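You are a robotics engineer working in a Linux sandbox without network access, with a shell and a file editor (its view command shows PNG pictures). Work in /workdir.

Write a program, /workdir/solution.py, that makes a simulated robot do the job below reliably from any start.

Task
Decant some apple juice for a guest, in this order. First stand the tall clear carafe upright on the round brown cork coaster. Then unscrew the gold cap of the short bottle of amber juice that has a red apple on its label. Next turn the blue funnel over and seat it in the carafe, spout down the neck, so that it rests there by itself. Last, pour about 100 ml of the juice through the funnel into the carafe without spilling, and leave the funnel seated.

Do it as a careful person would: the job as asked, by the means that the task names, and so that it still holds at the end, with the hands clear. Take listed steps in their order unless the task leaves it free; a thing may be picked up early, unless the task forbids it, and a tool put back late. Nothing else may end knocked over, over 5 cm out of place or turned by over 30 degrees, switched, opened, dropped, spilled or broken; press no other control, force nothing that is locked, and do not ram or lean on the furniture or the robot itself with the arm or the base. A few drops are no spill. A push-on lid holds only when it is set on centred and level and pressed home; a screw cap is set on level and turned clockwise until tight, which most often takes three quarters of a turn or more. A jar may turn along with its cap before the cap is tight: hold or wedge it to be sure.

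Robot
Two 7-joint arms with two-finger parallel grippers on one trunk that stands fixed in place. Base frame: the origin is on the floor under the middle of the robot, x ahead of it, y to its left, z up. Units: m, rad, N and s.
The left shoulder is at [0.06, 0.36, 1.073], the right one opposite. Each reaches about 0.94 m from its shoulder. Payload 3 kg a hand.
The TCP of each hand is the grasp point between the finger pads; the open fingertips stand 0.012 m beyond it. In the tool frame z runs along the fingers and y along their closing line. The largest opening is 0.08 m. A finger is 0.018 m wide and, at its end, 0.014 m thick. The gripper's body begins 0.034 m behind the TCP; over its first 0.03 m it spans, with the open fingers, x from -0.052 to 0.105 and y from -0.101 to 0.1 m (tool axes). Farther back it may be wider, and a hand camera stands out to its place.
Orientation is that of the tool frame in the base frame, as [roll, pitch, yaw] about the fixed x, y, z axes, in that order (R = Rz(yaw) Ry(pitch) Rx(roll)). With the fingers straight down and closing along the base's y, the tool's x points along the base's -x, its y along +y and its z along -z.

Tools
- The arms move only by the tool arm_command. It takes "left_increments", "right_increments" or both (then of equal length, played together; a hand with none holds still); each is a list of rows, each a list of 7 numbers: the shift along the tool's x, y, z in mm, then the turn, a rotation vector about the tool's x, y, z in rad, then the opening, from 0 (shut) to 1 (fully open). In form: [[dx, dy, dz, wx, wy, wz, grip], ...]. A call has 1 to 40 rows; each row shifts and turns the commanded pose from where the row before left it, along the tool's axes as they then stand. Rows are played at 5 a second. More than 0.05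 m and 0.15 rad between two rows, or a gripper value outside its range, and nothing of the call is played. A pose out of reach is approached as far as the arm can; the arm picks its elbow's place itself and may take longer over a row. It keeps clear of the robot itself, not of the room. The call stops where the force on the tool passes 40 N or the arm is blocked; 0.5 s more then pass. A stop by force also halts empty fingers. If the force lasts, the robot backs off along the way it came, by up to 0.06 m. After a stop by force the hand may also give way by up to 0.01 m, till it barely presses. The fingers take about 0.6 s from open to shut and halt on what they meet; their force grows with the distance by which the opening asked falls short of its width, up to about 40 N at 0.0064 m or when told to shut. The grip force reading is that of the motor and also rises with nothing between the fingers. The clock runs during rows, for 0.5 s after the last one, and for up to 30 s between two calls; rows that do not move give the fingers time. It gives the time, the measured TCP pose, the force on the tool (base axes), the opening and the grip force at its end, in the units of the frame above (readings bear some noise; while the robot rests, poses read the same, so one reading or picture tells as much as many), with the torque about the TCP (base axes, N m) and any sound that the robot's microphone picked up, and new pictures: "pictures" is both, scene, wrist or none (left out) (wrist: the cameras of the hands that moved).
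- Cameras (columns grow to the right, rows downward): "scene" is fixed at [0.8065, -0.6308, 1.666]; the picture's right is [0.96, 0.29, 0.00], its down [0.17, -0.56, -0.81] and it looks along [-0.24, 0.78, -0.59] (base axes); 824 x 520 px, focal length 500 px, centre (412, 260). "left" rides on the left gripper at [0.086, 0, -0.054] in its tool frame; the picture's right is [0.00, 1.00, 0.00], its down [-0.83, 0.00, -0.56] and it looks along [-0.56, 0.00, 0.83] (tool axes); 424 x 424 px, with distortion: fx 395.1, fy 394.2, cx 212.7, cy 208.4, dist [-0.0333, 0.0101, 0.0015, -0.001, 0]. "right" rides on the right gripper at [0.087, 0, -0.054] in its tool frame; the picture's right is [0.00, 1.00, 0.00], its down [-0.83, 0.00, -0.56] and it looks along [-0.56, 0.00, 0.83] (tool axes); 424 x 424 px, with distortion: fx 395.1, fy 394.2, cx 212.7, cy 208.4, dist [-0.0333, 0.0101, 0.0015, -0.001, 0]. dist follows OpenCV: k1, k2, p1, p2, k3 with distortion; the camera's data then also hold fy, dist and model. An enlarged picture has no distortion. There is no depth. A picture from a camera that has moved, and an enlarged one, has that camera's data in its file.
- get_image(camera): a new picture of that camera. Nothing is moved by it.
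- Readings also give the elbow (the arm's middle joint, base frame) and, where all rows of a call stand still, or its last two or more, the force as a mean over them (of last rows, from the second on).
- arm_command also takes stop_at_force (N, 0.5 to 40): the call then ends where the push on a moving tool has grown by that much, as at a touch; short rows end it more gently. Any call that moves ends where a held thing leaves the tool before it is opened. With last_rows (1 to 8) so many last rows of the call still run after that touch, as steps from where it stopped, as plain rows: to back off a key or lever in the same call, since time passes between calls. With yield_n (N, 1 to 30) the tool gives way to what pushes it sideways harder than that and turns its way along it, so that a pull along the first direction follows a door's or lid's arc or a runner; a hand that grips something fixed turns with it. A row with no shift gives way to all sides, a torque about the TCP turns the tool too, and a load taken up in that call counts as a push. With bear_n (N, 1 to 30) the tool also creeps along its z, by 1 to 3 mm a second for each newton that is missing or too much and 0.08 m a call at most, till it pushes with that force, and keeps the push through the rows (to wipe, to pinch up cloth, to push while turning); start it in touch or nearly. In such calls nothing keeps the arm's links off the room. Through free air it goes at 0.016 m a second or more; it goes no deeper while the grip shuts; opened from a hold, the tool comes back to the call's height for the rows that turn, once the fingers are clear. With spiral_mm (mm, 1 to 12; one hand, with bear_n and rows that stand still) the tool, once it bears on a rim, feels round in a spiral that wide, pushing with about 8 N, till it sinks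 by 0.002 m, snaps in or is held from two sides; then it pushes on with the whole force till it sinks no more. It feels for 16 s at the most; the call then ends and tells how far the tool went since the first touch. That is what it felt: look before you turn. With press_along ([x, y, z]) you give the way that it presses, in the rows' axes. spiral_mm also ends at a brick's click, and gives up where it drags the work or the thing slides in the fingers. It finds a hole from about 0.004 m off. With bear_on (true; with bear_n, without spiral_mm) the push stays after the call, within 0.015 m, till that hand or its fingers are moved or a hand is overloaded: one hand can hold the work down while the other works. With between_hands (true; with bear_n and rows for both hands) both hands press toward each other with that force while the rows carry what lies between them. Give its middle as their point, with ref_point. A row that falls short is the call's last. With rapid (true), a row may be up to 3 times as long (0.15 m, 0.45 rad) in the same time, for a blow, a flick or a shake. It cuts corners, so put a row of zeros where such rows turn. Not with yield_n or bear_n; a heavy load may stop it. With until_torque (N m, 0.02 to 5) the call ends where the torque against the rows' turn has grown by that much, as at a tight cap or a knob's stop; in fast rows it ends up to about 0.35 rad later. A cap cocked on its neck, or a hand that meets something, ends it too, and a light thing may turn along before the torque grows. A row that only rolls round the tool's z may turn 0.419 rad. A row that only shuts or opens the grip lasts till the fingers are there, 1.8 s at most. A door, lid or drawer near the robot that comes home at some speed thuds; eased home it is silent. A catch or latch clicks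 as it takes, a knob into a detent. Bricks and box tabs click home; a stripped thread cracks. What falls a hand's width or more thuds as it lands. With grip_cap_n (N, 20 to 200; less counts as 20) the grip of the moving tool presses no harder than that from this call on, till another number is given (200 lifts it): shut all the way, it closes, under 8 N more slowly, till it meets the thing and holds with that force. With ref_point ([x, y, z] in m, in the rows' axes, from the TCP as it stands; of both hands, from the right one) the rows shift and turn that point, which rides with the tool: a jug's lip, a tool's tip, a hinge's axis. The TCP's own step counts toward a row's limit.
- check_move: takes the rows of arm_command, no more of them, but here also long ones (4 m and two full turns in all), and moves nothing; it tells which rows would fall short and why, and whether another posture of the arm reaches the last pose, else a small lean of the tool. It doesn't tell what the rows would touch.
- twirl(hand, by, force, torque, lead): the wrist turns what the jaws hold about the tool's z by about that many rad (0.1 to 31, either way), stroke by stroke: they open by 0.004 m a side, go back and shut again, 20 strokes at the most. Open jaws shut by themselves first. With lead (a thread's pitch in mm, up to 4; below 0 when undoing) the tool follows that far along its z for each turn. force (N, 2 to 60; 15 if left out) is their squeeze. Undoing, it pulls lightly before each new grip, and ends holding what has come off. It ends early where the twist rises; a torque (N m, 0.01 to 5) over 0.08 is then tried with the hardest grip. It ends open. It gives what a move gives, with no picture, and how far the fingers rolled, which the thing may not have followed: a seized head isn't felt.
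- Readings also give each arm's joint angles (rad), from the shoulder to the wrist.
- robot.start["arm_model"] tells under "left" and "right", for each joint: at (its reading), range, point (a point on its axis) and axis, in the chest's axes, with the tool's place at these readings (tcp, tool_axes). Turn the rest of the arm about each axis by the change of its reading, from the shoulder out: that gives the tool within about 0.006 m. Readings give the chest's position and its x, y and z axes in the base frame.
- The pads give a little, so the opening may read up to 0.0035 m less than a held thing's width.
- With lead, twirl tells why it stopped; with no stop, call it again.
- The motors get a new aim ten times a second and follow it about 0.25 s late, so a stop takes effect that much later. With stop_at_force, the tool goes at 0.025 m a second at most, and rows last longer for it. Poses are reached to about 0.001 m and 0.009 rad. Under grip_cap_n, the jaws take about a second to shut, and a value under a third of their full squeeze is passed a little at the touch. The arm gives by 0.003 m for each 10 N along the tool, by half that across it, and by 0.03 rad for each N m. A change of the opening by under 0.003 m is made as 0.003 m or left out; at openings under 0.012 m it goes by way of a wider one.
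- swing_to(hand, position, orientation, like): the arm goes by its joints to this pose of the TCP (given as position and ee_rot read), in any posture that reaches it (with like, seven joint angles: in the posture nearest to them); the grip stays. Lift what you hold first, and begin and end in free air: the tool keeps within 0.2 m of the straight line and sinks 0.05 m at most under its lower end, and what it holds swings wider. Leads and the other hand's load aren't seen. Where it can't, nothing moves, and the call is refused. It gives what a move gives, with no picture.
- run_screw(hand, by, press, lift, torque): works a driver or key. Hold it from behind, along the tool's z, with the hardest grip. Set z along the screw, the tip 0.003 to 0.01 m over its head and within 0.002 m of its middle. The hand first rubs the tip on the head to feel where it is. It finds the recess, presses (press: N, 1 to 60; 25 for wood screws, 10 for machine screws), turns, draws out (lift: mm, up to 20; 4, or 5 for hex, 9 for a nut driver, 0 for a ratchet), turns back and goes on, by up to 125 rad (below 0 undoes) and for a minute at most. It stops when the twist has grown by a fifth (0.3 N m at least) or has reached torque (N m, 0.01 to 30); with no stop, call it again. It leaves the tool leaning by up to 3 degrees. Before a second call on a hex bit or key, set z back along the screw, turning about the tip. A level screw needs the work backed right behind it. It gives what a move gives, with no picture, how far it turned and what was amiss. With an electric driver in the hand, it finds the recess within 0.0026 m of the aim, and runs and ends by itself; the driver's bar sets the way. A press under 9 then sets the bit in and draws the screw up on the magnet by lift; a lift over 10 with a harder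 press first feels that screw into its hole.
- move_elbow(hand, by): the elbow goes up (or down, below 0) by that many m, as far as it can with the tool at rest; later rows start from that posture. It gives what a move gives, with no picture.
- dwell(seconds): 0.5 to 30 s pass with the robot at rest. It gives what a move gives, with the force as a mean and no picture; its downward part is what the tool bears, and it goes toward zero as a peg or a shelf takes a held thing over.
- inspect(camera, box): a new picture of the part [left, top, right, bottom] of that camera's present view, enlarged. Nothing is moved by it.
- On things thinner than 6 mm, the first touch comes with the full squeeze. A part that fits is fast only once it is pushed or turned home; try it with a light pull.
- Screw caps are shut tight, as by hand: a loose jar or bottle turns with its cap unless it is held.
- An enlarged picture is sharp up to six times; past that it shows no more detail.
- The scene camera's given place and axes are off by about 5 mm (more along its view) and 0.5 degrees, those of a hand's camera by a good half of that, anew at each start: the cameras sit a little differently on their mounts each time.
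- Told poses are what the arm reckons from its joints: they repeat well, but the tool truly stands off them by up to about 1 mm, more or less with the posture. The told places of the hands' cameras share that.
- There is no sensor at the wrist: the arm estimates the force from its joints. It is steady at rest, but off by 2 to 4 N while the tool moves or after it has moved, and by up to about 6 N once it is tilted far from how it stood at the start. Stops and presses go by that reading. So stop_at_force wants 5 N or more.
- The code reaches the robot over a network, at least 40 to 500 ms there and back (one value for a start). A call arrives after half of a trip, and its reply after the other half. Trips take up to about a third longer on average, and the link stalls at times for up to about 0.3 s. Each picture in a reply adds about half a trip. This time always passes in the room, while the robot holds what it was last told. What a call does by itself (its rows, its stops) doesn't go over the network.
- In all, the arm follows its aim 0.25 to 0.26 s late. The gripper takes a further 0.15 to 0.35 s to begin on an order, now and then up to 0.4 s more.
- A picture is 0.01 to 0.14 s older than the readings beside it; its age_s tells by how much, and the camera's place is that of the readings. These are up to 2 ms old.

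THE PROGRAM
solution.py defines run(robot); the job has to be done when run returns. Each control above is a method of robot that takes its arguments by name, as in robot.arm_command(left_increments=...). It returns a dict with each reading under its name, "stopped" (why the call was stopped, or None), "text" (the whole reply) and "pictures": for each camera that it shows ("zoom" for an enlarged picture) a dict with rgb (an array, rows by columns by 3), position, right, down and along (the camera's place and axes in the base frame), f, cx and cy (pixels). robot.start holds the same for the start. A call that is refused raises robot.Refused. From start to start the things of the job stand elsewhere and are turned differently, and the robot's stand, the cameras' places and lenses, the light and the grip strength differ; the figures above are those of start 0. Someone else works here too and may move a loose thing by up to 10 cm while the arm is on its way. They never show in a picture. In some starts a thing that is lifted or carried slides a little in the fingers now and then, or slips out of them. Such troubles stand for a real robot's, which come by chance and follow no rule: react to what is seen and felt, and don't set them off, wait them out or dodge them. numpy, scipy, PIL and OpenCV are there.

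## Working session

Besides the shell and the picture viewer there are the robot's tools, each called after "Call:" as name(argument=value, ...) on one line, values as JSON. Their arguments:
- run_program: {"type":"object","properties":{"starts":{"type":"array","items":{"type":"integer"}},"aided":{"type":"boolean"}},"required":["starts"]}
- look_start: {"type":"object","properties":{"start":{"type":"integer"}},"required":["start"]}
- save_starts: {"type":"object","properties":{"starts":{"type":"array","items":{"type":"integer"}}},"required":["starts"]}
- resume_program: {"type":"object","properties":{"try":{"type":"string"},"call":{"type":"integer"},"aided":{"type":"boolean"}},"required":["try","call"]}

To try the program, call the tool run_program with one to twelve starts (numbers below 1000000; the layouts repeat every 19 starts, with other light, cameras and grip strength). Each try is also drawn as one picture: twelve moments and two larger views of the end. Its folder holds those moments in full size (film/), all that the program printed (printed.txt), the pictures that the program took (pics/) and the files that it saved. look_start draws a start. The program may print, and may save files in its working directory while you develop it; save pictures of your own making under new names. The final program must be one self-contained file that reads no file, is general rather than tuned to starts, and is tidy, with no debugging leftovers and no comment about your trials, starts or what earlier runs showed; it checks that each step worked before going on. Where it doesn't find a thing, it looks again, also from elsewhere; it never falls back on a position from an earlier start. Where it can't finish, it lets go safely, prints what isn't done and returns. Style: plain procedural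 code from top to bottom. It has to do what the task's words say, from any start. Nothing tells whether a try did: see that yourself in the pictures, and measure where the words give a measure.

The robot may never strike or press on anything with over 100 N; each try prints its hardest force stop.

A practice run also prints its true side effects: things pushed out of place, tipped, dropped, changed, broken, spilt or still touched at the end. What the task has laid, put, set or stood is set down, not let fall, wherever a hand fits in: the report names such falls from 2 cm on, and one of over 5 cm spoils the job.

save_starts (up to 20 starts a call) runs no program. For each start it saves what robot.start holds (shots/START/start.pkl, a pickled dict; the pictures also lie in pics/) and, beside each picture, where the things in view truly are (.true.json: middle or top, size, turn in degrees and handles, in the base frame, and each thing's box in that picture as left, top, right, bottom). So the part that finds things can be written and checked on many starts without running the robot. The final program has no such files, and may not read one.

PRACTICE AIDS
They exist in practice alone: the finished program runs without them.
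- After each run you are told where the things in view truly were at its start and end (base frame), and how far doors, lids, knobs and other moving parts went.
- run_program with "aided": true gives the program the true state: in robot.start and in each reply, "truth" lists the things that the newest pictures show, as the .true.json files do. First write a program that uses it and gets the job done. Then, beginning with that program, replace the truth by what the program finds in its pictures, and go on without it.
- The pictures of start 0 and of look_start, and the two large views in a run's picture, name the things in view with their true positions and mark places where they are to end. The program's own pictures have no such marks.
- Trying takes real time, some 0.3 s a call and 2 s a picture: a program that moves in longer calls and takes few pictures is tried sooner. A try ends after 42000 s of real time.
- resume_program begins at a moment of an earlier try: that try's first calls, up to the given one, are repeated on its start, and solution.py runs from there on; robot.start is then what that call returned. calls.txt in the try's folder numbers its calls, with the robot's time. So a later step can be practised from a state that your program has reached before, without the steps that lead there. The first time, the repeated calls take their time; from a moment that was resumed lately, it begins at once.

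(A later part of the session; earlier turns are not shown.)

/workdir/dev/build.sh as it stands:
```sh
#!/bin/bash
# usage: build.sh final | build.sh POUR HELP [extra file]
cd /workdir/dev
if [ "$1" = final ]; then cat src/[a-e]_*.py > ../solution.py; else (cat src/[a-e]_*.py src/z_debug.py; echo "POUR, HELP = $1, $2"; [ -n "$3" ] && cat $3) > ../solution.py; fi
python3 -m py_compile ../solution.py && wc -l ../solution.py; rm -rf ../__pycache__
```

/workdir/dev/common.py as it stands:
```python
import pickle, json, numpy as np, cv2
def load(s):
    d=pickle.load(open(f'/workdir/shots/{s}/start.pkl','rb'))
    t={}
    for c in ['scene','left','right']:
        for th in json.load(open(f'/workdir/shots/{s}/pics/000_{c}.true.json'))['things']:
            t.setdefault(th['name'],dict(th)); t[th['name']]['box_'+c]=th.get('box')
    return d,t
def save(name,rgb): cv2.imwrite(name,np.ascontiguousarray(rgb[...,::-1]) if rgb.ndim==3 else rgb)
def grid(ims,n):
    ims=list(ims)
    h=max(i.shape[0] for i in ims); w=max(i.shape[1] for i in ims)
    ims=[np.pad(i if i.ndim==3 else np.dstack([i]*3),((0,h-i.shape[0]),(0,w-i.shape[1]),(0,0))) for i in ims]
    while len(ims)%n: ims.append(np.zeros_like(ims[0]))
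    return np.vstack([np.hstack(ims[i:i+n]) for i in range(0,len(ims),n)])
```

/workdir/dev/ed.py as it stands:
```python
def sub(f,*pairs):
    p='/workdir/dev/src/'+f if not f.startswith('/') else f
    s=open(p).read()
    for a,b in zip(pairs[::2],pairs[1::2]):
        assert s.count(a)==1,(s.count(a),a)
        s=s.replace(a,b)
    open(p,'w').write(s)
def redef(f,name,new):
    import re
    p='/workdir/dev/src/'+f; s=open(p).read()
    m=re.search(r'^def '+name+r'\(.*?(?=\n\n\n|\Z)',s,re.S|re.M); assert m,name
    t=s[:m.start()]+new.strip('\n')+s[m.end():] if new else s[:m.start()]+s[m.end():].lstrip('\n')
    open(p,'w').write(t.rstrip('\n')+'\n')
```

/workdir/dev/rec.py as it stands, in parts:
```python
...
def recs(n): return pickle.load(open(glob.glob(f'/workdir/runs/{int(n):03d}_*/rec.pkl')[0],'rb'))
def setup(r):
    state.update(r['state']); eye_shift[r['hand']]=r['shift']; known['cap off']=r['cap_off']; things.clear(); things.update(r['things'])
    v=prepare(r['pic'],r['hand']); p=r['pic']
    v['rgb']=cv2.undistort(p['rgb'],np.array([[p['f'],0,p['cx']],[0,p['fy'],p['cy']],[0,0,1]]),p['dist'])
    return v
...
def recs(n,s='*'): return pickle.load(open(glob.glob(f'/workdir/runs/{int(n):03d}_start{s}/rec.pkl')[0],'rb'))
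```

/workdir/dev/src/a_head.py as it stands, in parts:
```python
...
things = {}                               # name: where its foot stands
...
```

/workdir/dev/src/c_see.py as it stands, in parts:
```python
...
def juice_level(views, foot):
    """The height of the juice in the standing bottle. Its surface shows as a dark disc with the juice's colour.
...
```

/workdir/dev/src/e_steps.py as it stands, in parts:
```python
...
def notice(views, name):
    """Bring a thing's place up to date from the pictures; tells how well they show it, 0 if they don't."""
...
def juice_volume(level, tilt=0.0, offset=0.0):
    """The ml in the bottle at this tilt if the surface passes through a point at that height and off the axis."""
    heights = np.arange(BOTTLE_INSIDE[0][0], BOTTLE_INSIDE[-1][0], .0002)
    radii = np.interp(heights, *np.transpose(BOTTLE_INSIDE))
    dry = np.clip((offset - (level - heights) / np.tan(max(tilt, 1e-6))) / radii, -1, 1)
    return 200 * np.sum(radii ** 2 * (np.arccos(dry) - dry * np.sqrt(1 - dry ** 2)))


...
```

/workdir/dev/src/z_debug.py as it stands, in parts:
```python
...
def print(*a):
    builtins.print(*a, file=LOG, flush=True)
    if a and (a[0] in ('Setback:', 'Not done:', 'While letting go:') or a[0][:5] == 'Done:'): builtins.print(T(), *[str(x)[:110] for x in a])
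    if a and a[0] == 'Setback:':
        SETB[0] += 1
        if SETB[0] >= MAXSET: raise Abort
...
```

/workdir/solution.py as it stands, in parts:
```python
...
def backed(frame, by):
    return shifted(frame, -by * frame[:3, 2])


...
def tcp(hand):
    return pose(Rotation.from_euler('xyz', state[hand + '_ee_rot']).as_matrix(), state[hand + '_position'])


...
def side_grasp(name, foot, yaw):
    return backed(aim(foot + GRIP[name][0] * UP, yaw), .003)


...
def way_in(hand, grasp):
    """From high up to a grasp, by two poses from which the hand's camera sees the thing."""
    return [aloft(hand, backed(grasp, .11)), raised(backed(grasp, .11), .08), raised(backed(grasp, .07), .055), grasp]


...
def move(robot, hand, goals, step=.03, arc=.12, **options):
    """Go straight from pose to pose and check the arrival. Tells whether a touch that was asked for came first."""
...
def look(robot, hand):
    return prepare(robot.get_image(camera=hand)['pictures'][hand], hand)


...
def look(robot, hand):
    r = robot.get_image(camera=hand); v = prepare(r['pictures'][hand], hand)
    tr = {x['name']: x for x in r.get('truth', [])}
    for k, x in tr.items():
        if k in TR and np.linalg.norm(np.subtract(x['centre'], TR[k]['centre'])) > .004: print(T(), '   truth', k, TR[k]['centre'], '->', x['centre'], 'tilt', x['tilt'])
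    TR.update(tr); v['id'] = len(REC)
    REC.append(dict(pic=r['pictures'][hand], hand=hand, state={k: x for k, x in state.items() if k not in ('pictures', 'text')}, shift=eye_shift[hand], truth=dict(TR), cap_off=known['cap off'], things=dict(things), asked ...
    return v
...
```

Call:
run_program(starts=[100,102,104,106,107,109,110,108,211,214,215,217], aided=true)

```text
start 100: the program ran to its end; ended at 210 s after 82 calls; force stops 0; side effects: spilled 104 ml or g; something was spilt; picture: runs/046_start100/film.png
truly, at the start (base frame, m): carafe middle [0.545, -0.08, 1.045], turned -90.0 degrees; coaster middle [0.591, 0.049, 0.923], turned 177.0 degrees; apple juice bottle middle [0.692, 0.146, 1.016], turned 169.0 degrees; funnel middle [0.665, -0.21, 0.982], turned -90.0 degrees; apple juice bottle cap middle [0.692, 0.146, 1.106], turned 169.0 degrees
truly, at the end (base frame, m): carafe middle [0.545, -0.08, 1.045], turned -90.0 degrees; coaster middle [0.591, 0.049, 0.923], turned 177.0 degrees; apple juice bottle middle [0.691, 0.147, 1.016], turned 170.0 degrees; funnel middle [0.665, -0.21, 0.982], turned -90.0 degrees; measuring teaspoon middle [0.799, 0.185, 0.923], turned -81.0 degrees; measuring tablespoon middle [0.882, 0.176, 0.925], turned -86.0 degrees; apple juice bottle cap middle [0.645, 0.399, 0.93], turned 87.0 degrees; bar spoon middle [0.84, -0.061, 0.932], turned -95.0 degrees; measuring jug middle [0.87, 0.373, 0.974], turned -78.0 degrees; single shot measure middle [0.985, 0.175, 0.933], turned -100.0 degrees
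CAL left 1.0 from 257 a0 54.48 dt 8.7 [108, 108, 109, 110, 113]

start 102: the program ran to its end; ended at 250 s after 103 calls; force stops 0; side effects: spilled 103 ml or g; something was spilt; picture: runs/046_start102/film.png
truly, at the start (base frame, m): carafe middle [0.595, -0.03, 1.045], turned -90.0 degrees; coaster middle [0.734, 0.095, 0.923], turned -53.0 degrees; apple juice bottle middle [0.579, 0.377, 1.016], turned 30.0 degrees; funnel middle [0.715, -0.16, 0.982], turned -90.0 degrees; apple juice bottle cap middle [0.579, 0.377, 1.106], turned 30.0 degrees
truly, at the end (base frame, m): carafe middle [0.595, -0.03, 1.045], turned -90.0 degrees; coaster middle [0.734, 0.095, 0.923], turned -53.0 degrees; apple juice bottle middle [0.646, 0.298, 1.016], turned 11.0 degrees; funnel middle [0.715, -0.16, 0.982], turned -90.0 degrees; apple juice bottle cap middle [0.693, 0.5, 0.93], turned 9.0 degrees; measuring teaspoon middle [0.849, 0.235, 0.923], turned -81.0 degrees; measuring jug middle [0.92, 0.423, 0.974], turned -78.0 degrees; measuring tablespoon middle [0.933, 0.226, 0.925], turned -86.0 degrees
CAL left 1.0 from 198 a0 54.88 dt 8.7 [-90, 108, 104, 108, 102]

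start 104: the program ran to its end; ended at 342 s after 137 calls; force stops 0; side effects: spilled 107 ml or g; something was spilt; picture: runs/046_start104/film.png
truly, at the start (base frame, m): carafe middle [0.595, -0.08, 1.045], turned -90.0 degrees; coaster middle [0.738, -0.042, 0.923], turned -42.0 degrees; apple juice bottle middle [0.697, 0.244, 1.016], turned -51.0 degrees; funnel middle [0.715, -0.21, 0.982], turned -90.0 degrees; apple juice bottle cap middle [0.697, 0.244, 1.106], turned -51.0 degrees
truly, at the end (base frame, m): carafe middle [0.595, -0.08, 1.045], turned -90.0 degrees; coaster middle [0.738, -0.042, 0.923], turned -42.0 degrees; apple juice bottle middle [0.701, 0.24, 1.016], turned -60.0 degrees; funnel middle [0.715, -0.21, 0.982], turned -90.0 degrees; measuring teaspoon middle [0.849, 0.185, 0.923], turned -81.0 degrees; apple juice bottle cap middle [0.69, 0.5, 0.93], turned -171.0 degrees; measuring tablespoon middle [0.932, 0.176, 0.925], turned -86.0 degrees; measuring jug middle [0.92, 0.373, 0.974], turned -78.0 degrees; bar spoon middle [0.89, -0.061, 0.932], turned -95.0 degrees; single shot measure middle [1.035, 0.175, 0.933], turned -100.0 degrees
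 166.9 Setback: stopped in row 5 (left hand): the held thing left the tool; the commanded pose is now the measured one
 227.8 Setback: stopped in row 5 (left hand): the held thing left the tool; the commanded pose is now the measured one
CAL left 1.0 from 219 a0 54.59 dt 8.9 [199, 168, 119, 113, 126]

start 106: the program ran to its end; ended at 266 s after 106 calls; force stops 0; side effects: spilled 99 ml or g; something was spilt; picture: runs/046_start106/film.png
truly, at the start (base frame, m): carafe middle [0.595, -0.08, 1.045], turned -90.0 degrees; coaster middle [0.638, 0.116, 0.923], turned -55.0 degrees; apple juice bottle middle [0.661, 0.363, 1.016], turned 105.0 degrees; funnel middle [0.715, -0.21, 0.982], turned -90.0 degrees
truly, at the end (base frame, m): carafe middle [0.595, -0.08, 1.045], turned -90.0 degrees; coaster middle [0.638, 0.116, 0.923], turned -55.0 degrees; apple juice bottle middle [0.642, 0.303, 1.016], turned 85.0 degrees; funnel middle [0.715, -0.21, 0.982], turned -90.0 degrees; apple juice bottle cap middle [0.69, 0.5, 0.93], turned -38.0 degrees; measuring teaspoon middle [0.849, 0.185, 0.923], turned -81.0 degrees; measuring jug middle [0.92, 0.373, 0.974], turned -78.0 degrees; measuring tablespoon middle [0.932, 0.176, 0.925], turned -86.0 degrees
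CAL left 1.0 from 204 a0 54.53 dt 8.8 [103, 102, 102, 96, 98]

start 107: the program ran to its end; ended at 268 s after 106 calls; force stops 0; side effects: spilled 103 ml or g; something was spilt; picture: runs/046_start107/film.png
truly, at the start (base frame, m): carafe middle [0.595, -0.08, 1.045], turned -90.0 degrees; coaster middle [0.787, -0.008, 0.923], turned -79.0 degrees; apple juice bottle middle [0.559, 0.045, 1.016], turned -106.0 degrees; funnel middle [0.715, -0.21, 0.982], turned -90.0 degrees; apple juice bottle cap middle [0.559, 0.045, 1.106], turned -106.0 degrees
truly, at the end (base frame, m): carafe middle [0.595, -0.08, 1.045], turned -90.0 degrees; coaster middle [0.787, -0.008, 0.923], turned -79.0 degrees; apple juice bottle middle [0.64, 0.101, 1.016], turned -84.0 degrees; funnel middle [0.715, -0.21, 0.982], turned -90.0 degrees; apple juice bottle cap middle [0.688, 0.349, 0.93], turned -83.0 degrees; measuring teaspoon middle [0.849, 0.185, 0.923], turned -81.0 degrees; bar spoon middle [0.89, -0.061, 0.932], turned -95.0 degrees; measuring tablespoon middle [0.932, 0.176, 0.925], turned -86.0 degrees
CAL left 1.0 from 191 a0 54.93 dt 8.7 [161, 125, 104, 107, 107]

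start 109: the program ran to its end; ended at 221 s after 79 calls; force stops 0; side effects: spilled 95 ml or g; something was spilt; picture: runs/046_start109/film.png
truly, at the start (base frame, m): carafe middle [0.595, -0.08, 1.045], turned -90.0 degrees; coaster middle [0.757, -0.035, 0.923], turned 17.0 degrees; apple juice bottle middle [0.671, 0.19, 1.016], turned 81.0 degrees; funnel middle [0.715, -0.21, 0.982], turned -90.0 degrees; apple juice bottle cap middle [0.671, 0.19, 1.106], turned 81.0 degrees
truly, at the end (base frame, m): carafe middle [0.595, -0.08, 1.045], turned -90.0 degrees; coaster middle [0.757, -0.035, 0.923], turned 17.0 degrees; apple juice bottle middle [0.672, 0.19, 1.016], turned 81.0 degrees; funnel middle [0.715, -0.21, 0.982], turned -90.0 degrees; measuring teaspoon middle [0.849, 0.185, 0.923], turned -81.0 degrees; apple juice bottle cap middle [0.69, 0.449, 0.93], turned 0.0 degrees; measuring tablespoon middle [0.932, 0.176, 0.925], turned -86.0 degrees; measuring jug middle [0.92, 0.373, 0.974], turned -78.0 degrees; bar spoon middle [0.89, -0.061, 0.932], turned -95.0 degrees
CAL left 1.0 from 262 a0 54.71 dt 8.9 [97, 99, 99, 100, 102]

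start 110: the program ran to its end; ended at 252 s after 102 calls; force stops 0; side effects: spilled 35 ml or g; something was spilt; picture: runs/046_start110/film.png
truly, at the start (base frame, m): carafe middle [0.645, -0.13, 1.045], turned -90.0 degrees; coaster middle [0.8, -0.04, 0.923], turned -171.0 degrees; apple juice bottle middle [0.78, 0.391, 1.016], turned 125.0 degrees; funnel middle [0.765, -0.26, 0.982], turned -90.0 degrees
truly, at the end (base frame, m): carafe middle [0.645, -0.13, 1.045], turned -90.0 degrees; coaster middle [0.8, -0.04, 0.923], turned -171.0 degrees; apple juice bottle middle [0.699, 0.308, 1.016], turned 105.0 degrees; funnel middle [0.765, -0.26, 0.982], turned -90.0 degrees; apple juice bottle cap middle [0.741, 0.5, 0.93], turned -9.0 degrees; measuring teaspoon middle [0.899, 0.135, 0.923], turned -81.0 degrees; measuring jug middle [0.97, 0.323, 0.974], turned -78.0 degrees; measuring tablespoon middle [0.982, 0.126, 0.925], turned -86.0 degrees
CAL left 1.0 from 248 a0 54.59 dt 8.8 [32, 32, 35, 36, 29]

start 108: the program ran to its end; ended at 196 s after 82 calls; force stops 0; side effects: spilled 100 ml or g; something was spilt; picture: runs/046_start108/film.png
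truly, at the start (base frame, m): carafe middle [0.545, -0.13, 1.045], turned -90.0 degrees; coaster middle [0.712, -0.089, 0.923], turned 49.0 degrees; apple juice bottle middle [0.683, 0.194, 1.016], turned -146.0 degrees; funnel middle [0.665, -0.26, 0.982], turned -90.0 degrees; apple juice bottle cap middle [0.683, 0.194, 1.106], turned -146.0 degrees
truly, at the end (base frame, m): carafe middle [0.545, -0.13, 1.045], turned -90.0 degrees; coaster middle [0.712, -0.089, 0.923], turned 49.0 degrees; apple juice bottle middle [0.683, 0.192, 1.016], turned -150.0 degrees; funnel middle [0.665, -0.26, 0.982], turned -90.0 degrees; measuring teaspoon middle [0.799, 0.135, 0.923], turned -81.0 degrees; measuring jug middle [0.87, 0.323, 0.974], turned -78.0 degrees; apple juice bottle cap middle [0.64, 0.45, 0.93], turned 131.0 degrees; measuring tablespoon middle [0.882, 0.126, 0.925], turned -86.0 degrees; bar spoon middle [0.84, -0.111, 0.932], turned -95.0 degrees; single shot measure middle [0.985, 0.125, 0.933], turned -100.0 degrees
CAL left 1.0 from 254 a0 55.22 dt 8.6 [102, 102, 101, 102, 104]

start 211: the program ran to its end; ended at 261 s after 106 calls; force stops 0; side effects: spilled 97 ml or g; something was spilt; picture: runs/046_start211/film.png
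truly, at the start (base frame, m): carafe middle [0.645, -0.13, 1.045], turned -90.0 degrees; coaster middle [0.815, -0.045, 0.923], turned 128.0 degrees; apple juice bottle middle [0.84, 0.252, 1.016], turned 165.0 degrees; funnel middle [0.765, -0.26, 0.982], turned -90.0 degrees
truly, at the end (base frame, m): carafe middle [0.645, -0.13, 1.045], turned -90.0 degrees; coaster middle [0.815, -0.045, 0.923], turned 128.0 degrees; apple juice bottle middle [0.739, 0.249, 1.016], turned 165.0 degrees; funnel middle [0.765, -0.26, 0.982], turned -90.0 degrees; measuring teaspoon middle [0.899, 0.135, 0.923], turned -81.0 degrees; apple juice bottle cap middle [0.74, 0.499, 0.93], turned 43.0 degrees; measuring jug middle [0.97, 0.323, 0.974], turned -78.0 degrees; measuring tablespoon middle [0.982, 0.126, 0.925], turned -86.0 degrees
CAL left 1.0 from 232 a0 54.71 dt 8.7 [103, 102, 102, 100, 106]

start 214: the program ran to its end; ended at 192 s after 82 calls; force stops 0; side effects: spilled 106 ml or g; something was spilt; picture: runs/046_start214/film.png
truly, at the start (base frame, m): carafe middle [0.545, -0.08, 1.045], turned -90.0 degrees; coaster middle [0.591, 0.049, 0.923], turned 177.0 degrees; apple juice bottle middle [0.692, 0.146, 1.016], turned 169.0 degrees; funnel middle [0.665, -0.21, 0.982], turned -90.0 degrees; apple juice bottle cap middle [0.692, 0.146, 1.106], turned 169.0 degrees
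truly, at the end (base frame, m): carafe middle [0.545, -0.08, 1.045], turned -90.0 degrees; coaster middle [0.591, 0.049, 0.923], turned 177.0 degrees; apple juice bottle middle [0.693, 0.144, 1.016], turned 170.0 degrees; funnel middle [0.665, -0.21, 0.982], turned -90.0 degrees; measuring teaspoon middle [0.799, 0.185, 0.923], turned -81.0 degrees; measuring tablespoon middle [0.882, 0.176, 0.925], turned -86.0 degrees; bar spoon middle [0.84, -0.061, 0.932], turned -95.0 degrees; measuring jug middle [0.87, 0.373, 0.974], turned -78.0 degrees; single shot measure middle [0.985, 0.175, 0.933], turned -100.0 degrees
CAL left 1.0 from 190 a0 54.93 dt 8.8 [107, 104, 106, 108, 101]

start 215: the program ran to its end; ended at 271 s after 106 calls; force stops 0; side effects: spilled 103 ml or g; something was spilt; picture: runs/046_start215/film.png
truly, at the start (base frame, m): carafe middle [0.645, -0.03, 1.045], turned -90.0 degrees; coaster middle [0.826, 0.065, 0.923], turned -140.0 degrees; apple juice bottle middle [0.64, 0.451, 1.016], turned 69.0 degrees; funnel middle [0.765, -0.16, 0.982], turned -90.0 degrees
truly, at the end (base frame, m): carafe middle [0.645, -0.03, 1.045], turned -90.0 degrees; coaster middle [0.826, 0.065, 0.923], turned -140.0 degrees; apple juice bottle middle [0.676, 0.314, 1.016], turned 46.0 degrees; funnel middle [0.765, -0.16, 0.982], turned -90.0 degrees; apple juice bottle cap middle [0.739, 0.5, 0.93], turned -75.0 degrees; measuring teaspoon middle [0.899, 0.235, 0.923], turned -81.0 degrees; measuring jug middle [0.97, 0.423, 0.974], turned -78.0 degrees; measuring tablespoon middle [0.983, 0.226, 0.925], turned -86.0 degrees
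CAL left 1.0 from 190 a0 54.71 dt 8.9 [107, 104, 108, 100, 107]

start 217: the program ran to its end; ended at 208 s after 79 calls; force stops 0; side effects: spilled 100 ml or g; something was spilt; picture: runs/046_start217/film.png
truly, at the start (base frame, m): carafe middle [0.595, -0.13, 1.045], turned -90.0 degrees; coaster middle [0.775, -0.09, 0.923], turned -47.0 degrees; apple juice bottle middle [0.701, 0.133, 1.016], turned -2.0 degrees; funnel middle [0.715, -0.26, 0.982], turned -90.0 degrees; apple juice bottle cap middle [0.701, 0.133, 1.106], turned -2.0 degrees
truly, at the end (base frame, m): carafe middle [0.595, -0.13, 1.045], turned -90.0 degrees; coaster middle [0.775, -0.09, 0.923], turned -47.0 degrees; apple juice bottle middle [0.699, 0.132, 1.016], turned 0.0 degrees; funnel middle [0.715, -0.26, 0.982], turned -90.0 degrees; measuring teaspoon middle [0.849, 0.135, 0.923], turned -81.0 degrees; apple juice bottle cap middle [0.691, 0.401, 0.93], turned -84.0 degrees; measuring tablespoon middle [0.932, 0.126, 0.925], turned -86.0 degrees; measuring jug middle [0.92, 0.323, 0.974], turned -78.0 degrees; bar spoon middle [0.89, -0.111, 0.932], turned -95.0 degrees; single shot measure middle [1.035, 0.125, 0.933], turned -100.0 degrees
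CAL left 1.0 from 220 a0 54.71 dt 8.8 [104, -90, 102, 101, 109]
```

```bash
cd /workdir/dev; tail -14 ../runs/046_start110/log.txt | cut -c1-230; grep -h ">>" ../runs/046_start1{00,04,09}/log.txt | cut -c1-230 | tail -12; tail -28 ../runs/046_start110/calls.txt | head -12; cat > t41.py <<'E'
from rec import *
import itertools, warnings; warnings.simplefilter('ignore')
TRUE={100:104,102:103,104:107,106:99,107:103,109:95,110:35,108:100,211:97,214:106,215:103,217:100}
res={}
for s,t in TRUE.items():
    R=recs(46,s); before=[r for r in R if any(a[0]=='level' for a in r['asked'] if isinstance(a,tuple))][-2:]
    foot=[a for a in before[-1]['asked'] if isinstance(a,tuple)][0][1]
    v0=juice_volume(juice_level([setup(r) for r in before],foot)); vs=[setup(r) for r in R[-5:]]
    notice(vs[3:4],'bottle')
    for c in ((3,4),(2,3),(2,3,4),(3,),(2,)): res.setdefault(c,[]).append(round(v0-juice_volume(juice_level([vs[i] for i in c],things['bottle']))-t))
for c,e in res.items(): print(c,e,np.mean(e).round(1),np.std(e).round(1))
E
python t41.py
```

```text
 176.2 notice funnel [11, 12] [0.32 0.61 0.32 0.61] [ 0.767 -0.249  0.92 ] err [ 1.7 11. ]
 176.2 notice turned funnel [11, 12] [0.1  0.19] NOT SEEN 
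 176.2 notice fallen funnel [11, 12] [0.27 0.37] [ 0.734 -0.258  0.92 ] err [-30.9   1.6]
 176.2 notice carafe [11, 12] [0.35 0.86 0.01 0.86] [ 0.646 -0.129  0.92 ] err [1.  1.4]
 192.1 plan left take the bottle [(0.7, 0.31, 1.0, 29), (0.8, 0.09, 1.25, 0)] [ 0.3 -0.4  0.1  2.1 -1.6  0.9 -1.4]
 194.3    truth apple juice bottle cap [0.699, 0.308, 1.107] -> [0.741, 0.5, 0.93] tilt 0
 194.3 notice bottle [13] [0.66 0.65] [0.697 0.308 0.92 ] err [-1.8 -0.1]
 196.7 notice bottle [14] [0.74 0.74] [0.698 0.309 0.92 ] err [-1.1  1.4]
 198.7 notice bottle [15] [0.79 0.79] [0.699 0.309 0.92 ] err [0. 1.]
 203.5 grip left bottle 0.0576 0 45.2
 203.5 level [14, 15] 0.1060 [0.1055, 0.1065] 248 ml
 232.3   >> left stopped in row 23 (left hand): the force on the tool changed by as muc [] to go [ -0.9  -0.5 -70.3] at [0.697 0.307 1.062] F [-1.2, -0.7, -4.7] w 0.0437
 252.1 notice bottle [19] [0.79 0.79] [0.7   0.309 0.92 ] err [0.7 1.4]
 252.1 end; real 1442 s edge 0.580 {'left': array([ 0.001, -0.001,  0.001]), 'right': array([-0.002, -0.   , -0.004])}
  89.9   >> left stopped in row 14 (left hand): the force on the tool changed by as muc [] to go [-0.9  0.2 -7.7] at [0.645 0.4   0.935] F [1.0, -0.2, 3.6] w 0.0302
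 189.8   >> left stopped in row 7 (left hand): the force on the tool changed by as much [] to go [-0.6  0.3 -8. ] at [0.69  0.146 1.   ] F [2.0, -2.3, 2.6] w 0.0588
  84.5   >> left  [] to go [ 0.2 -0.1 -0.1] at [0.697 0.245 1.143] F [1.0, -0.5, 0.5] w 0.0304
  95.3   >> left  [] to go [-0.5 -0.7 -7. ] at [0.691 0.501 0.934] F [-1.2, -2.0, 8.6] w 0.0304
 166.9   >> left stopped in row 5 (left hand): the held thing left the tool; the comman [] to go [ 40.4 -98.4 108.1] at [0.697 0.244 1.088] F [0.7, -1.9, -0.1] w 0.0472
 171.6   >> left stopped in row 4 (left hand): the force on the tool changed by as much [] to go [  1.4   0.9 -97.9] at [0.696 0.245 1.088] F [0.7, -3.2, 0.4] w 0.027
 227.8   >> left stopped in row 5 (left hand): the held thing left the tool; the comman [] to go [ 40.9 -97.2 101.7] at [0.696 0.243 1.095] F [1.0, -1.4, -0.3] w 0.025
 232.6   >> left stopped in row 4 (left hand): the force on the tool changed by as much [] to go [   0.2    1.9 -103. ] at [0.697 0.243 1.094] F [1.1, 0.0, -0.4] w 0.025
 318.8   >> left stopped in row 4 (left hand): the force on the tool changed by as much [] to go [ -0.7   0.8 -16.3] at [0.702 0.241 1.008] F [-0.4, -0.5, -1.6] w 0.0589
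  82.5   >> left  [] to go [-0.1  0.1  0.6] at [0.671 0.19  1.144] F [0.7, 0.0, 0.1] w 0.0295
  93.3   >> left stopped in row 13 (left hand): the force on the tool changed by as muc [] to go [-0.5  0.2 -8.1] at [0.691 0.45  0.935] F [0.4, 0.5, 1.4] w 0.0295
 197.8   >> left stopped in row 7 (left hand): the force on the tool changed by as much [] to go [-0.4  0.6 -8. ] at [0.667 0.189 0.999] F [-1.1, -3.6, 1.0] w 0.0587
75 196.7 s arm_command
76 196.8 s get_image
77 198.7 s arm_command
78 198.8 s get_image
79 201.7 s arm_command
80 203.5 s arm_command
81 208.4 s arm_command
82 211.4 s arm_command
83 220.2 s arm_command
84 225.6 s arm_command
85 227.2 s arm_command
86 232.3 s arm_commandTraceback (most recent call last):
  File "/workdir/dev/t41.py", line 9, in <module>
    notice(vs[3:4],'bottle')
    ~~~~~~^^^^^^^^^^^^^^^^^^
  File "<string>", line 717, in notice
  File "<string>", line 449, in locate
KeyError: 'edge'
```

View /workdir/runs/046_start110/film.png

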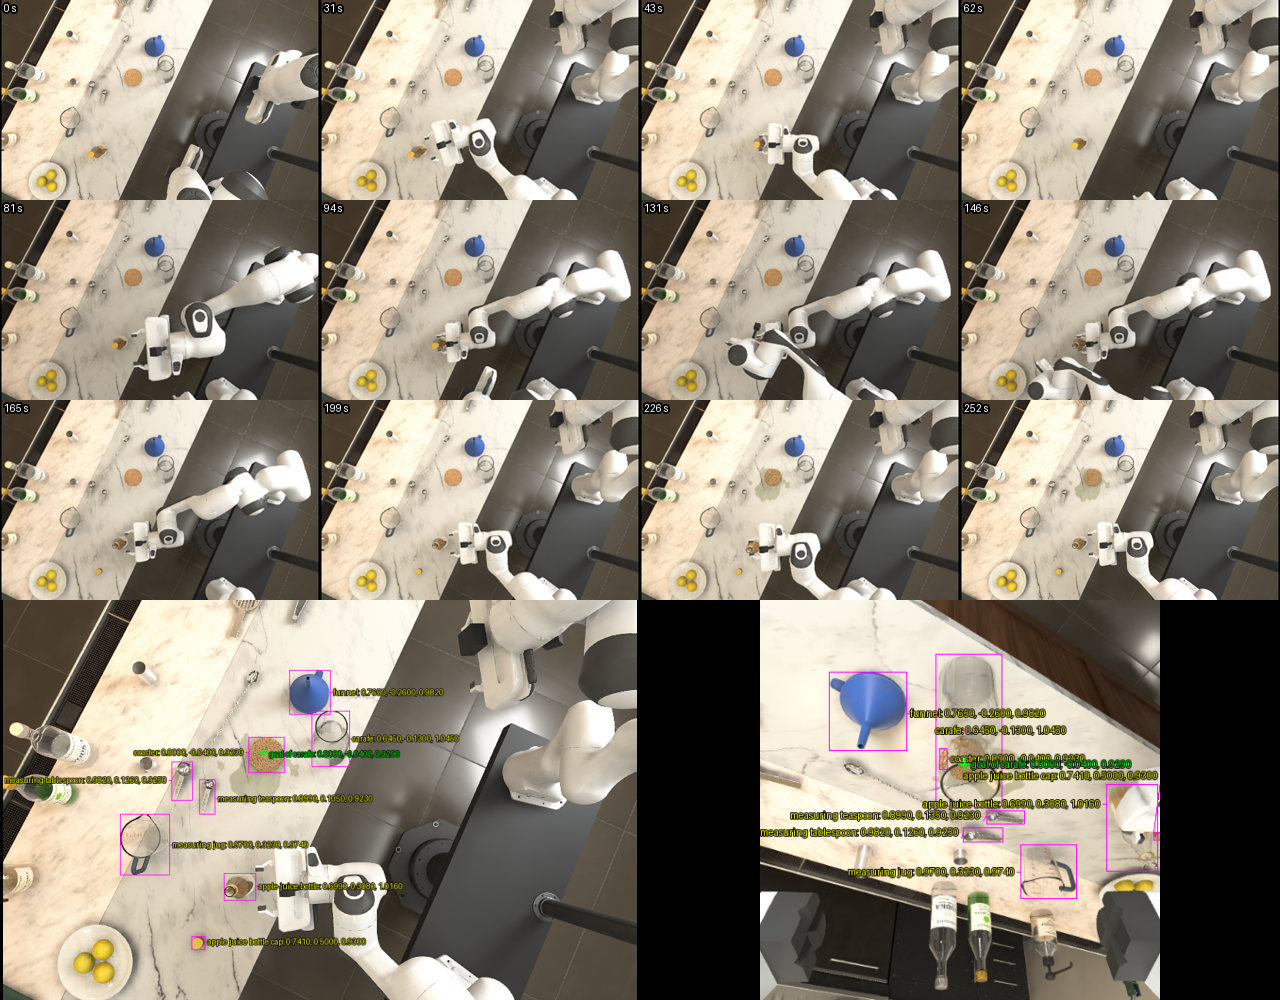

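```bash
cd /workdir/dev; sed -i "s/^res={}/res={}; known['edge']=.52/" t41.py; python t41.py
```

```text
(3, 4) [6, 3, 16, -3, 4, 5, 0, 3, 5, -4, 4, 4] 3.6 4.8
(2, 3) [6, 3, 7, 3, 1, 4, 0, 1, 4, 1, 5, 1] 3.0 2.2
(2, 3, 4) [6, 3, 13, 1, 3, 5, 0, 2, 5, -2, 5, 3] 3.7 3.6
(3,) [6, 5, 6, -3, 4, 5, 1, 2, 3, 2, -3, 1] 2.4 3.0
(2,) [5, 1, 12, 3, 1, 4, 0, 1, 5, 0, 5, 2] 3.2 3.2
```

```bash
cd /workdir/dev; python - <<'E'
from ed import *
redef('e_steps.py','juice_left','''
def juice_left(robot, hand):
    """Draw the open hand back from the bottle and read the ml in it."""
    grasp, views = side_grasp('bottle', things['bottle'], np.arctan2(*tcp(hand)[1::-1, 2])), []
    high, far, near, _ = way_in(hand, grasp)
    move(robot, hand, [backed(tcp(hand), .03)], step=.012)
    for stop in (near, far):
        move(robot, hand, [stop], step=.015)
        views.append(look(robot, hand))
    notice(views[:1], 'bottle')
    move(robot, hand, [high])
    return juice_volume(juice_level(views, things['bottle']))
''')
E
./build.sh final; cp ../solution.py final_v2.py
```

```text
1243 ../solution.py
```

View /workdir/runs/039_start216/film.png

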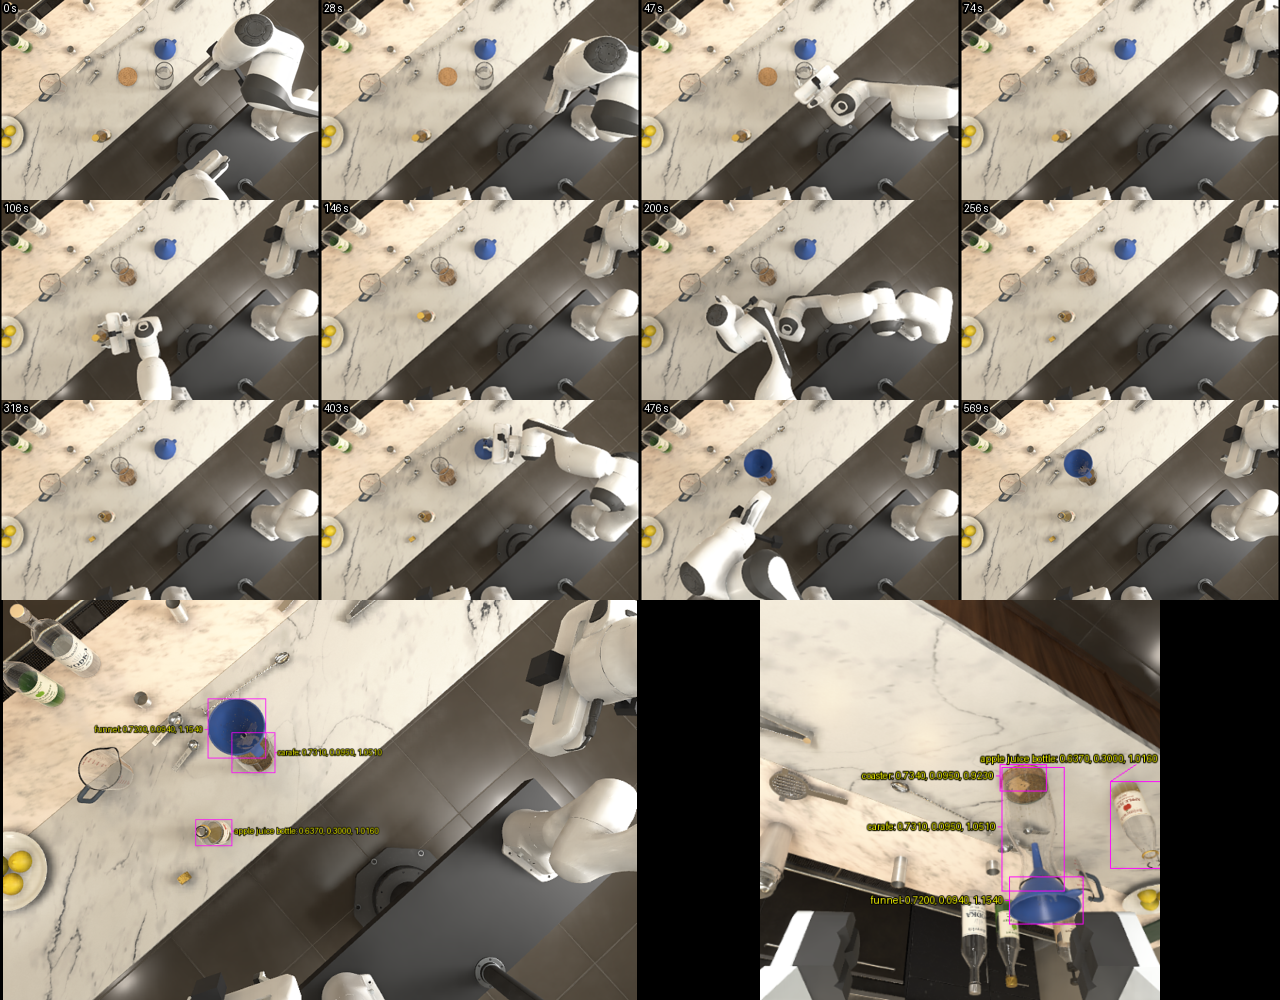

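Call:
run_program(starts=[219,220,221,222,223,224,225,226,227,228,229,230])

```text
start 219: the program ran to its end; ended at 504 s after 204 calls; force stops 0; side effects: none; picture: runs/047_start219/film.png
truly, at the start (base frame, m): carafe middle [0.595, -0.03, 1.045], turned -90.0 degrees; coaster middle [0.627, 0.294, 0.923], turned -45.0 degrees; apple juice bottle middle [0.687, 0.493, 1.016], turned -102.0 degrees; funnel middle [0.715, -0.16, 0.982], turned -90.0 degrees
truly, at the end (base frame, m): carafe middle [0.628, 0.295, 1.051], turned -30.0 degrees; coaster middle [0.627, 0.294, 0.923], turned -44.0 degrees; apple juice bottle middle [0.639, 0.051, 1.016], turned -102.0 degrees; funnel middle [0.619, 0.287, 1.154], turned -138.0 degrees
Done: about 108 ml poured

start 220: the program ran to its end; ended at 601 s after 217 calls; force stops 0; side effects: none; picture: runs/047_start220/film.png
truly, at the start (base frame, m): carafe middle [0.595, -0.08, 1.045], turned -90.0 degrees; coaster middle [0.638, 0.116, 0.923], turned -55.0 degrees; apple juice bottle middle [0.661, 0.363, 1.016], turned 105.0 degrees; funnel middle [0.715, -0.21, 0.982], turned -90.0 degrees; apple juice bottle cap middle [0.661, 0.363, 1.106], turned 105.0 degrees
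truly, at the end (base frame, m): carafe middle [0.637, 0.117, 1.051], turned -90.0 degrees; coaster middle [0.638, 0.116, 0.923], turned -55.0 degrees; apple juice bottle middle [0.639, 0.301, 1.016], turned 109.0 degrees; funnel middle [0.626, 0.115, 1.153], turned 179.0 degrees
Setback: stopped in row 3 (right hand): the held thing left the tool; the commanded pose is now the measured one
Done: about 105 ml poured

start 221: the program ran to its end; ended at 409 s after 173 calls; force stops 0; side effects: none; picture: runs/047_start221/film.png
truly, at the start (base frame, m): carafe middle [0.595, -0.08, 1.045], turned -90.0 degrees; coaster middle [0.787, -0.008, 0.923], turned -79.0 degrees; apple juice bottle middle [0.559, 0.045, 1.016], turned -106.0 degrees; funnel middle [0.715, -0.21, 0.982], turned -90.0 degrees; apple juice bottle cap middle [0.559, 0.045, 1.106], turned -106.0 degrees
truly, at the end (base frame, m): carafe middle [0.785, -0.009, 1.051], turned -90.0 degrees; coaster middle [0.787, -0.008, 0.923], turned -79.0 degrees; apple juice bottle middle [0.559, 0.046, 1.016], turned -105.0 degrees; funnel middle [0.775, -0.016, 1.154], turned -136.0 degrees
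Done: about 96 ml poured

start 222: the program ran to its end; ended at 361 s after 166 calls; force stops 0; side effects: none; picture: runs/047_start222/film.png
truly, at the start (base frame, m): carafe middle [0.545, -0.13, 1.045], turned -90.0 degrees; coaster middle [0.712, -0.089, 0.923], turned 49.0 degrees; apple juice bottle middle [0.683, 0.194, 1.016], turned -146.0 degrees; funnel middle [0.665, -0.26, 0.982], turned -90.0 degrees
truly, at the end (base frame, m): carafe middle [0.712, -0.09, 1.051], turned -90.0 degrees; coaster middle [0.712, -0.089, 0.923], turned 49.0 degrees; apple juice bottle middle [0.684, 0.193, 1.016], turned -147.0 degrees; funnel middle [0.707, -0.099, 1.153], turned -120.0 degrees
Done: about 101 ml poured

start 223: the program ran to its end; ended at 466 s after 208 calls; force stops 0; side effects: none; picture: runs/047_start223/film.png
truly, at the start (base frame, m): carafe middle [0.595, -0.08, 1.045], turned -90.0 degrees; coaster middle [0.757, -0.035, 0.923], turned 17.0 degrees; apple juice bottle middle [0.671, 0.19, 1.016], turned 81.0 degrees; funnel middle [0.715, -0.21, 0.982], turned -90.0 degrees; apple juice bottle cap middle [0.671, 0.19, 1.106], turned 81.0 degrees
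truly, at the end (base frame, m): carafe middle [0.757, -0.031, 1.051], turned -90.0 degrees; coaster middle [0.757, -0.035, 0.923], turned 17.0 degrees; apple juice bottle middle [0.67, 0.193, 1.016], turned 89.0 degrees; funnel middle [0.749, -0.039, 1.154], turned -136.0 degrees
Setback: stopped in row 5 (left hand): the held thing left the tool; the commanded pose is now the measured one
Done: about 103 ml poured

start 224: the program ran to its end; ended at 452 s after 195 calls; force stops 0; side effects: none; picture: runs/047_start224/film.png
truly, at the start (base frame, m): carafe middle [0.645, -0.13, 1.045], turned -90.0 degrees; coaster middle [0.8, -0.04, 0.923], turned -171.0 degrees; apple juice bottle middle [0.78, 0.391, 1.016], turned 125.0 degrees; funnel middle [0.765, -0.26, 0.982], turned -90.0 degrees
truly, at the end (base frame, m): carafe middle [0.802, -0.041, 1.051], turned -90.0 degrees; coaster middle [0.8, -0.04, 0.923], turned -171.0 degrees; apple juice bottle middle [0.692, 0.301, 1.016], turned 125.0 degrees; funnel middle [0.791, -0.048, 1.154], turned -150.0 degrees
Done: about 94 ml poured

start 225: the program ran to its end; ended at 374 s after 172 calls; force stops 0; side effects: none; picture: runs/047_start225/film.png
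truly, at the start (base frame, m): carafe middle [0.645, -0.08, 1.045], turned -90.0 degrees; coaster middle [0.735, 0.086, 0.923], turned -121.0 degrees; apple juice bottle middle [0.684, 0.283, 1.016], turned -134.0 degrees; funnel middle [0.765, -0.21, 0.982], turned -90.0 degrees; apple juice bottle cap middle [0.684, 0.283, 1.106], turned -134.0 degrees
truly, at the end (base frame, m): carafe middle [0.735, 0.084, 1.051], turned -90.0 degrees; coaster middle [0.735, 0.086, 0.923], turned -121.0 degrees; apple juice bottle middle [0.682, 0.284, 1.016], turned -135.0 degrees; funnel middle [0.728, 0.077, 1.153], turned -134.0 degrees
Done: about 97 ml poured

start 226: the program ran to its end; ended at 453 s after 199 calls; force stops 0; side effects: none; picture: runs/047_start226/film.png
truly, at the start (base frame, m): carafe middle [0.645, -0.03, 1.045], turned -90.0 degrees; coaster middle [0.729, 0.178, 0.923], turned 96.0 degrees; apple juice bottle middle [0.617, 0.243, 1.016], turned -94.0 degrees; funnel middle [0.765, -0.16, 0.982], turned -90.0 degrees; apple juice bottle cap middle [0.617, 0.243, 1.106], turned -94.0 degrees
truly, at the end (base frame, m): carafe middle [0.73, 0.176, 1.051], turned -110.0 degrees; coaster middle [0.729, 0.178, 0.923], turned 96.0 degrees; apple juice bottle middle [0.639, -0.001, 1.016], turned -114.0 degrees; funnel middle [0.729, 0.173, 1.153], turned -130.0 degrees
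Done: about 92 ml poured

start 227: the program ran to its end; ended at 398 s after 169 calls; force stops 0; side effects: none; picture: runs/047_start227/film.png
truly, at the start (base frame, m): carafe middle [0.545, -0.03, 1.045], turned -90.0 degrees; coaster middle [0.701, 0.015, 0.923], turned -23.0 degrees; apple juice bottle middle [0.604, 0.353, 1.016], turned -103.0 degrees; funnel middle [0.665, -0.16, 0.982], turned -90.0 degrees
truly, at the end (base frame, m): carafe middle [0.7, 0.016, 1.051], turned -90.0 degrees; coaster middle [0.701, 0.015, 0.923], turned -23.0 degrees; apple juice bottle middle [0.604, 0.353, 1.016], turned -103.0 degrees; funnel middle [0.689, 0.013, 1.153], turned -165.0 degrees
Done: about 99 ml poured

start 228: the program ran to its end; ended at 438 s after 187 calls; force stops 0; side effects: none; picture: runs/047_start228/film.png
truly, at the start (base frame, m): carafe middle [0.645, -0.03, 1.045], turned -90.0 degrees; coaster middle [0.729, 0.086, 0.923], turned -177.0 degrees; apple juice bottle middle [0.795, 0.304, 1.016], turned -71.0 degrees; funnel middle [0.765, -0.16, 0.982], turned -90.0 degrees
truly, at the end (base frame, m): carafe middle [0.725, 0.085, 1.051], turned -85.0 degrees; coaster middle [0.729, 0.086, 0.923], turned -177.0 degrees; apple juice bottle middle [0.687, 0.297, 1.016], turned -75.0 degrees; funnel middle [0.716, 0.077, 1.154], turned -151.0 degrees
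Setback: stopped in row 9 (left hand): the held thing left the tool; the commanded pose is now the measured one
Done: about 107 ml poured

start 229: the program ran to its end; ended at 455 s after 190 calls; force stops 0; side effects: none; picture: runs/047_start229/film.png
truly, at the start (base frame, m): carafe middle [0.595, -0.08, 1.045], turned -90.0 degrees; coaster middle [0.749, 0.059, 0.923], turned 170.0 degrees; apple juice bottle middle [0.622, 0.033, 1.016], turned 59.0 degrees; funnel middle [0.715, -0.21, 0.982], turned -90.0 degrees; apple juice bottle cap middle [0.622, 0.033, 1.106], turned 59.0 degrees
truly, at the end (base frame, m): carafe middle [0.748, 0.055, 1.051], turned -46.0 degrees; coaster middle [0.749, 0.059, 0.923], turned 170.0 degrees; apple juice bottle middle [0.587, -0.04, 1.016], turned 75.0 degrees; funnel middle [0.737, 0.05, 1.154], turned -166.0 degrees
Done: about 102 ml poured

start 230: the program ran to its end; ended at 520 s after 198 calls; force stops 0; side effects: none; picture: runs/047_start230/film.png
truly, at the start (base frame, m): carafe middle [0.645, -0.13, 1.045], turned -90.0 degrees; coaster middle [0.815, -0.045, 0.923], turned 128.0 degrees; apple juice bottle middle [0.84, 0.252, 1.016], turned 165.0 degrees; funnel middle [0.765, -0.26, 0.982], turned -90.0 degrees
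truly, at the end (base frame, m): carafe middle [0.814, -0.043, 1.051], turned -90.0 degrees; coaster middle [0.815, -0.045, 0.923], turned 128.0 degrees; apple juice bottle middle [0.745, 0.248, 1.016], turned 164.0 degrees; funnel middle [0.806, -0.052, 1.154], turned -135.0 degrees
Done: about 106 ml poured
```

```bash
cd /workdir/dev; cat > ends.py <<'E'
import sys,glob,cv2,numpy as np
from PIL import Image
ims=[]
for d in sorted(glob.glob(f'/workdir/runs/{int(sys.argv[1]):03d}_*')):
    im=np.array(Image.open(sorted(glob.glob(d+'/pics/*right.png'))[-1]).convert('RGB'))[::-1,::-1]
    im=cv2.resize(im[40:400,10:370],(320,320),interpolation=cv2.INTER_AREA); cv2.putText(im,d.split('start')[1],(5,310),0,.7,(255,0,0),2); ims.append(im)
ims+=[0*ims[0]]*(-len(ims)%4)
Image.fromarray(np.vstack([np.hstack(ims[i:i+4]) for i in range(0,len(ims),4)])).save('/tmp/ends.png')
E
python ends.py 47
```

```text
(no output)
```

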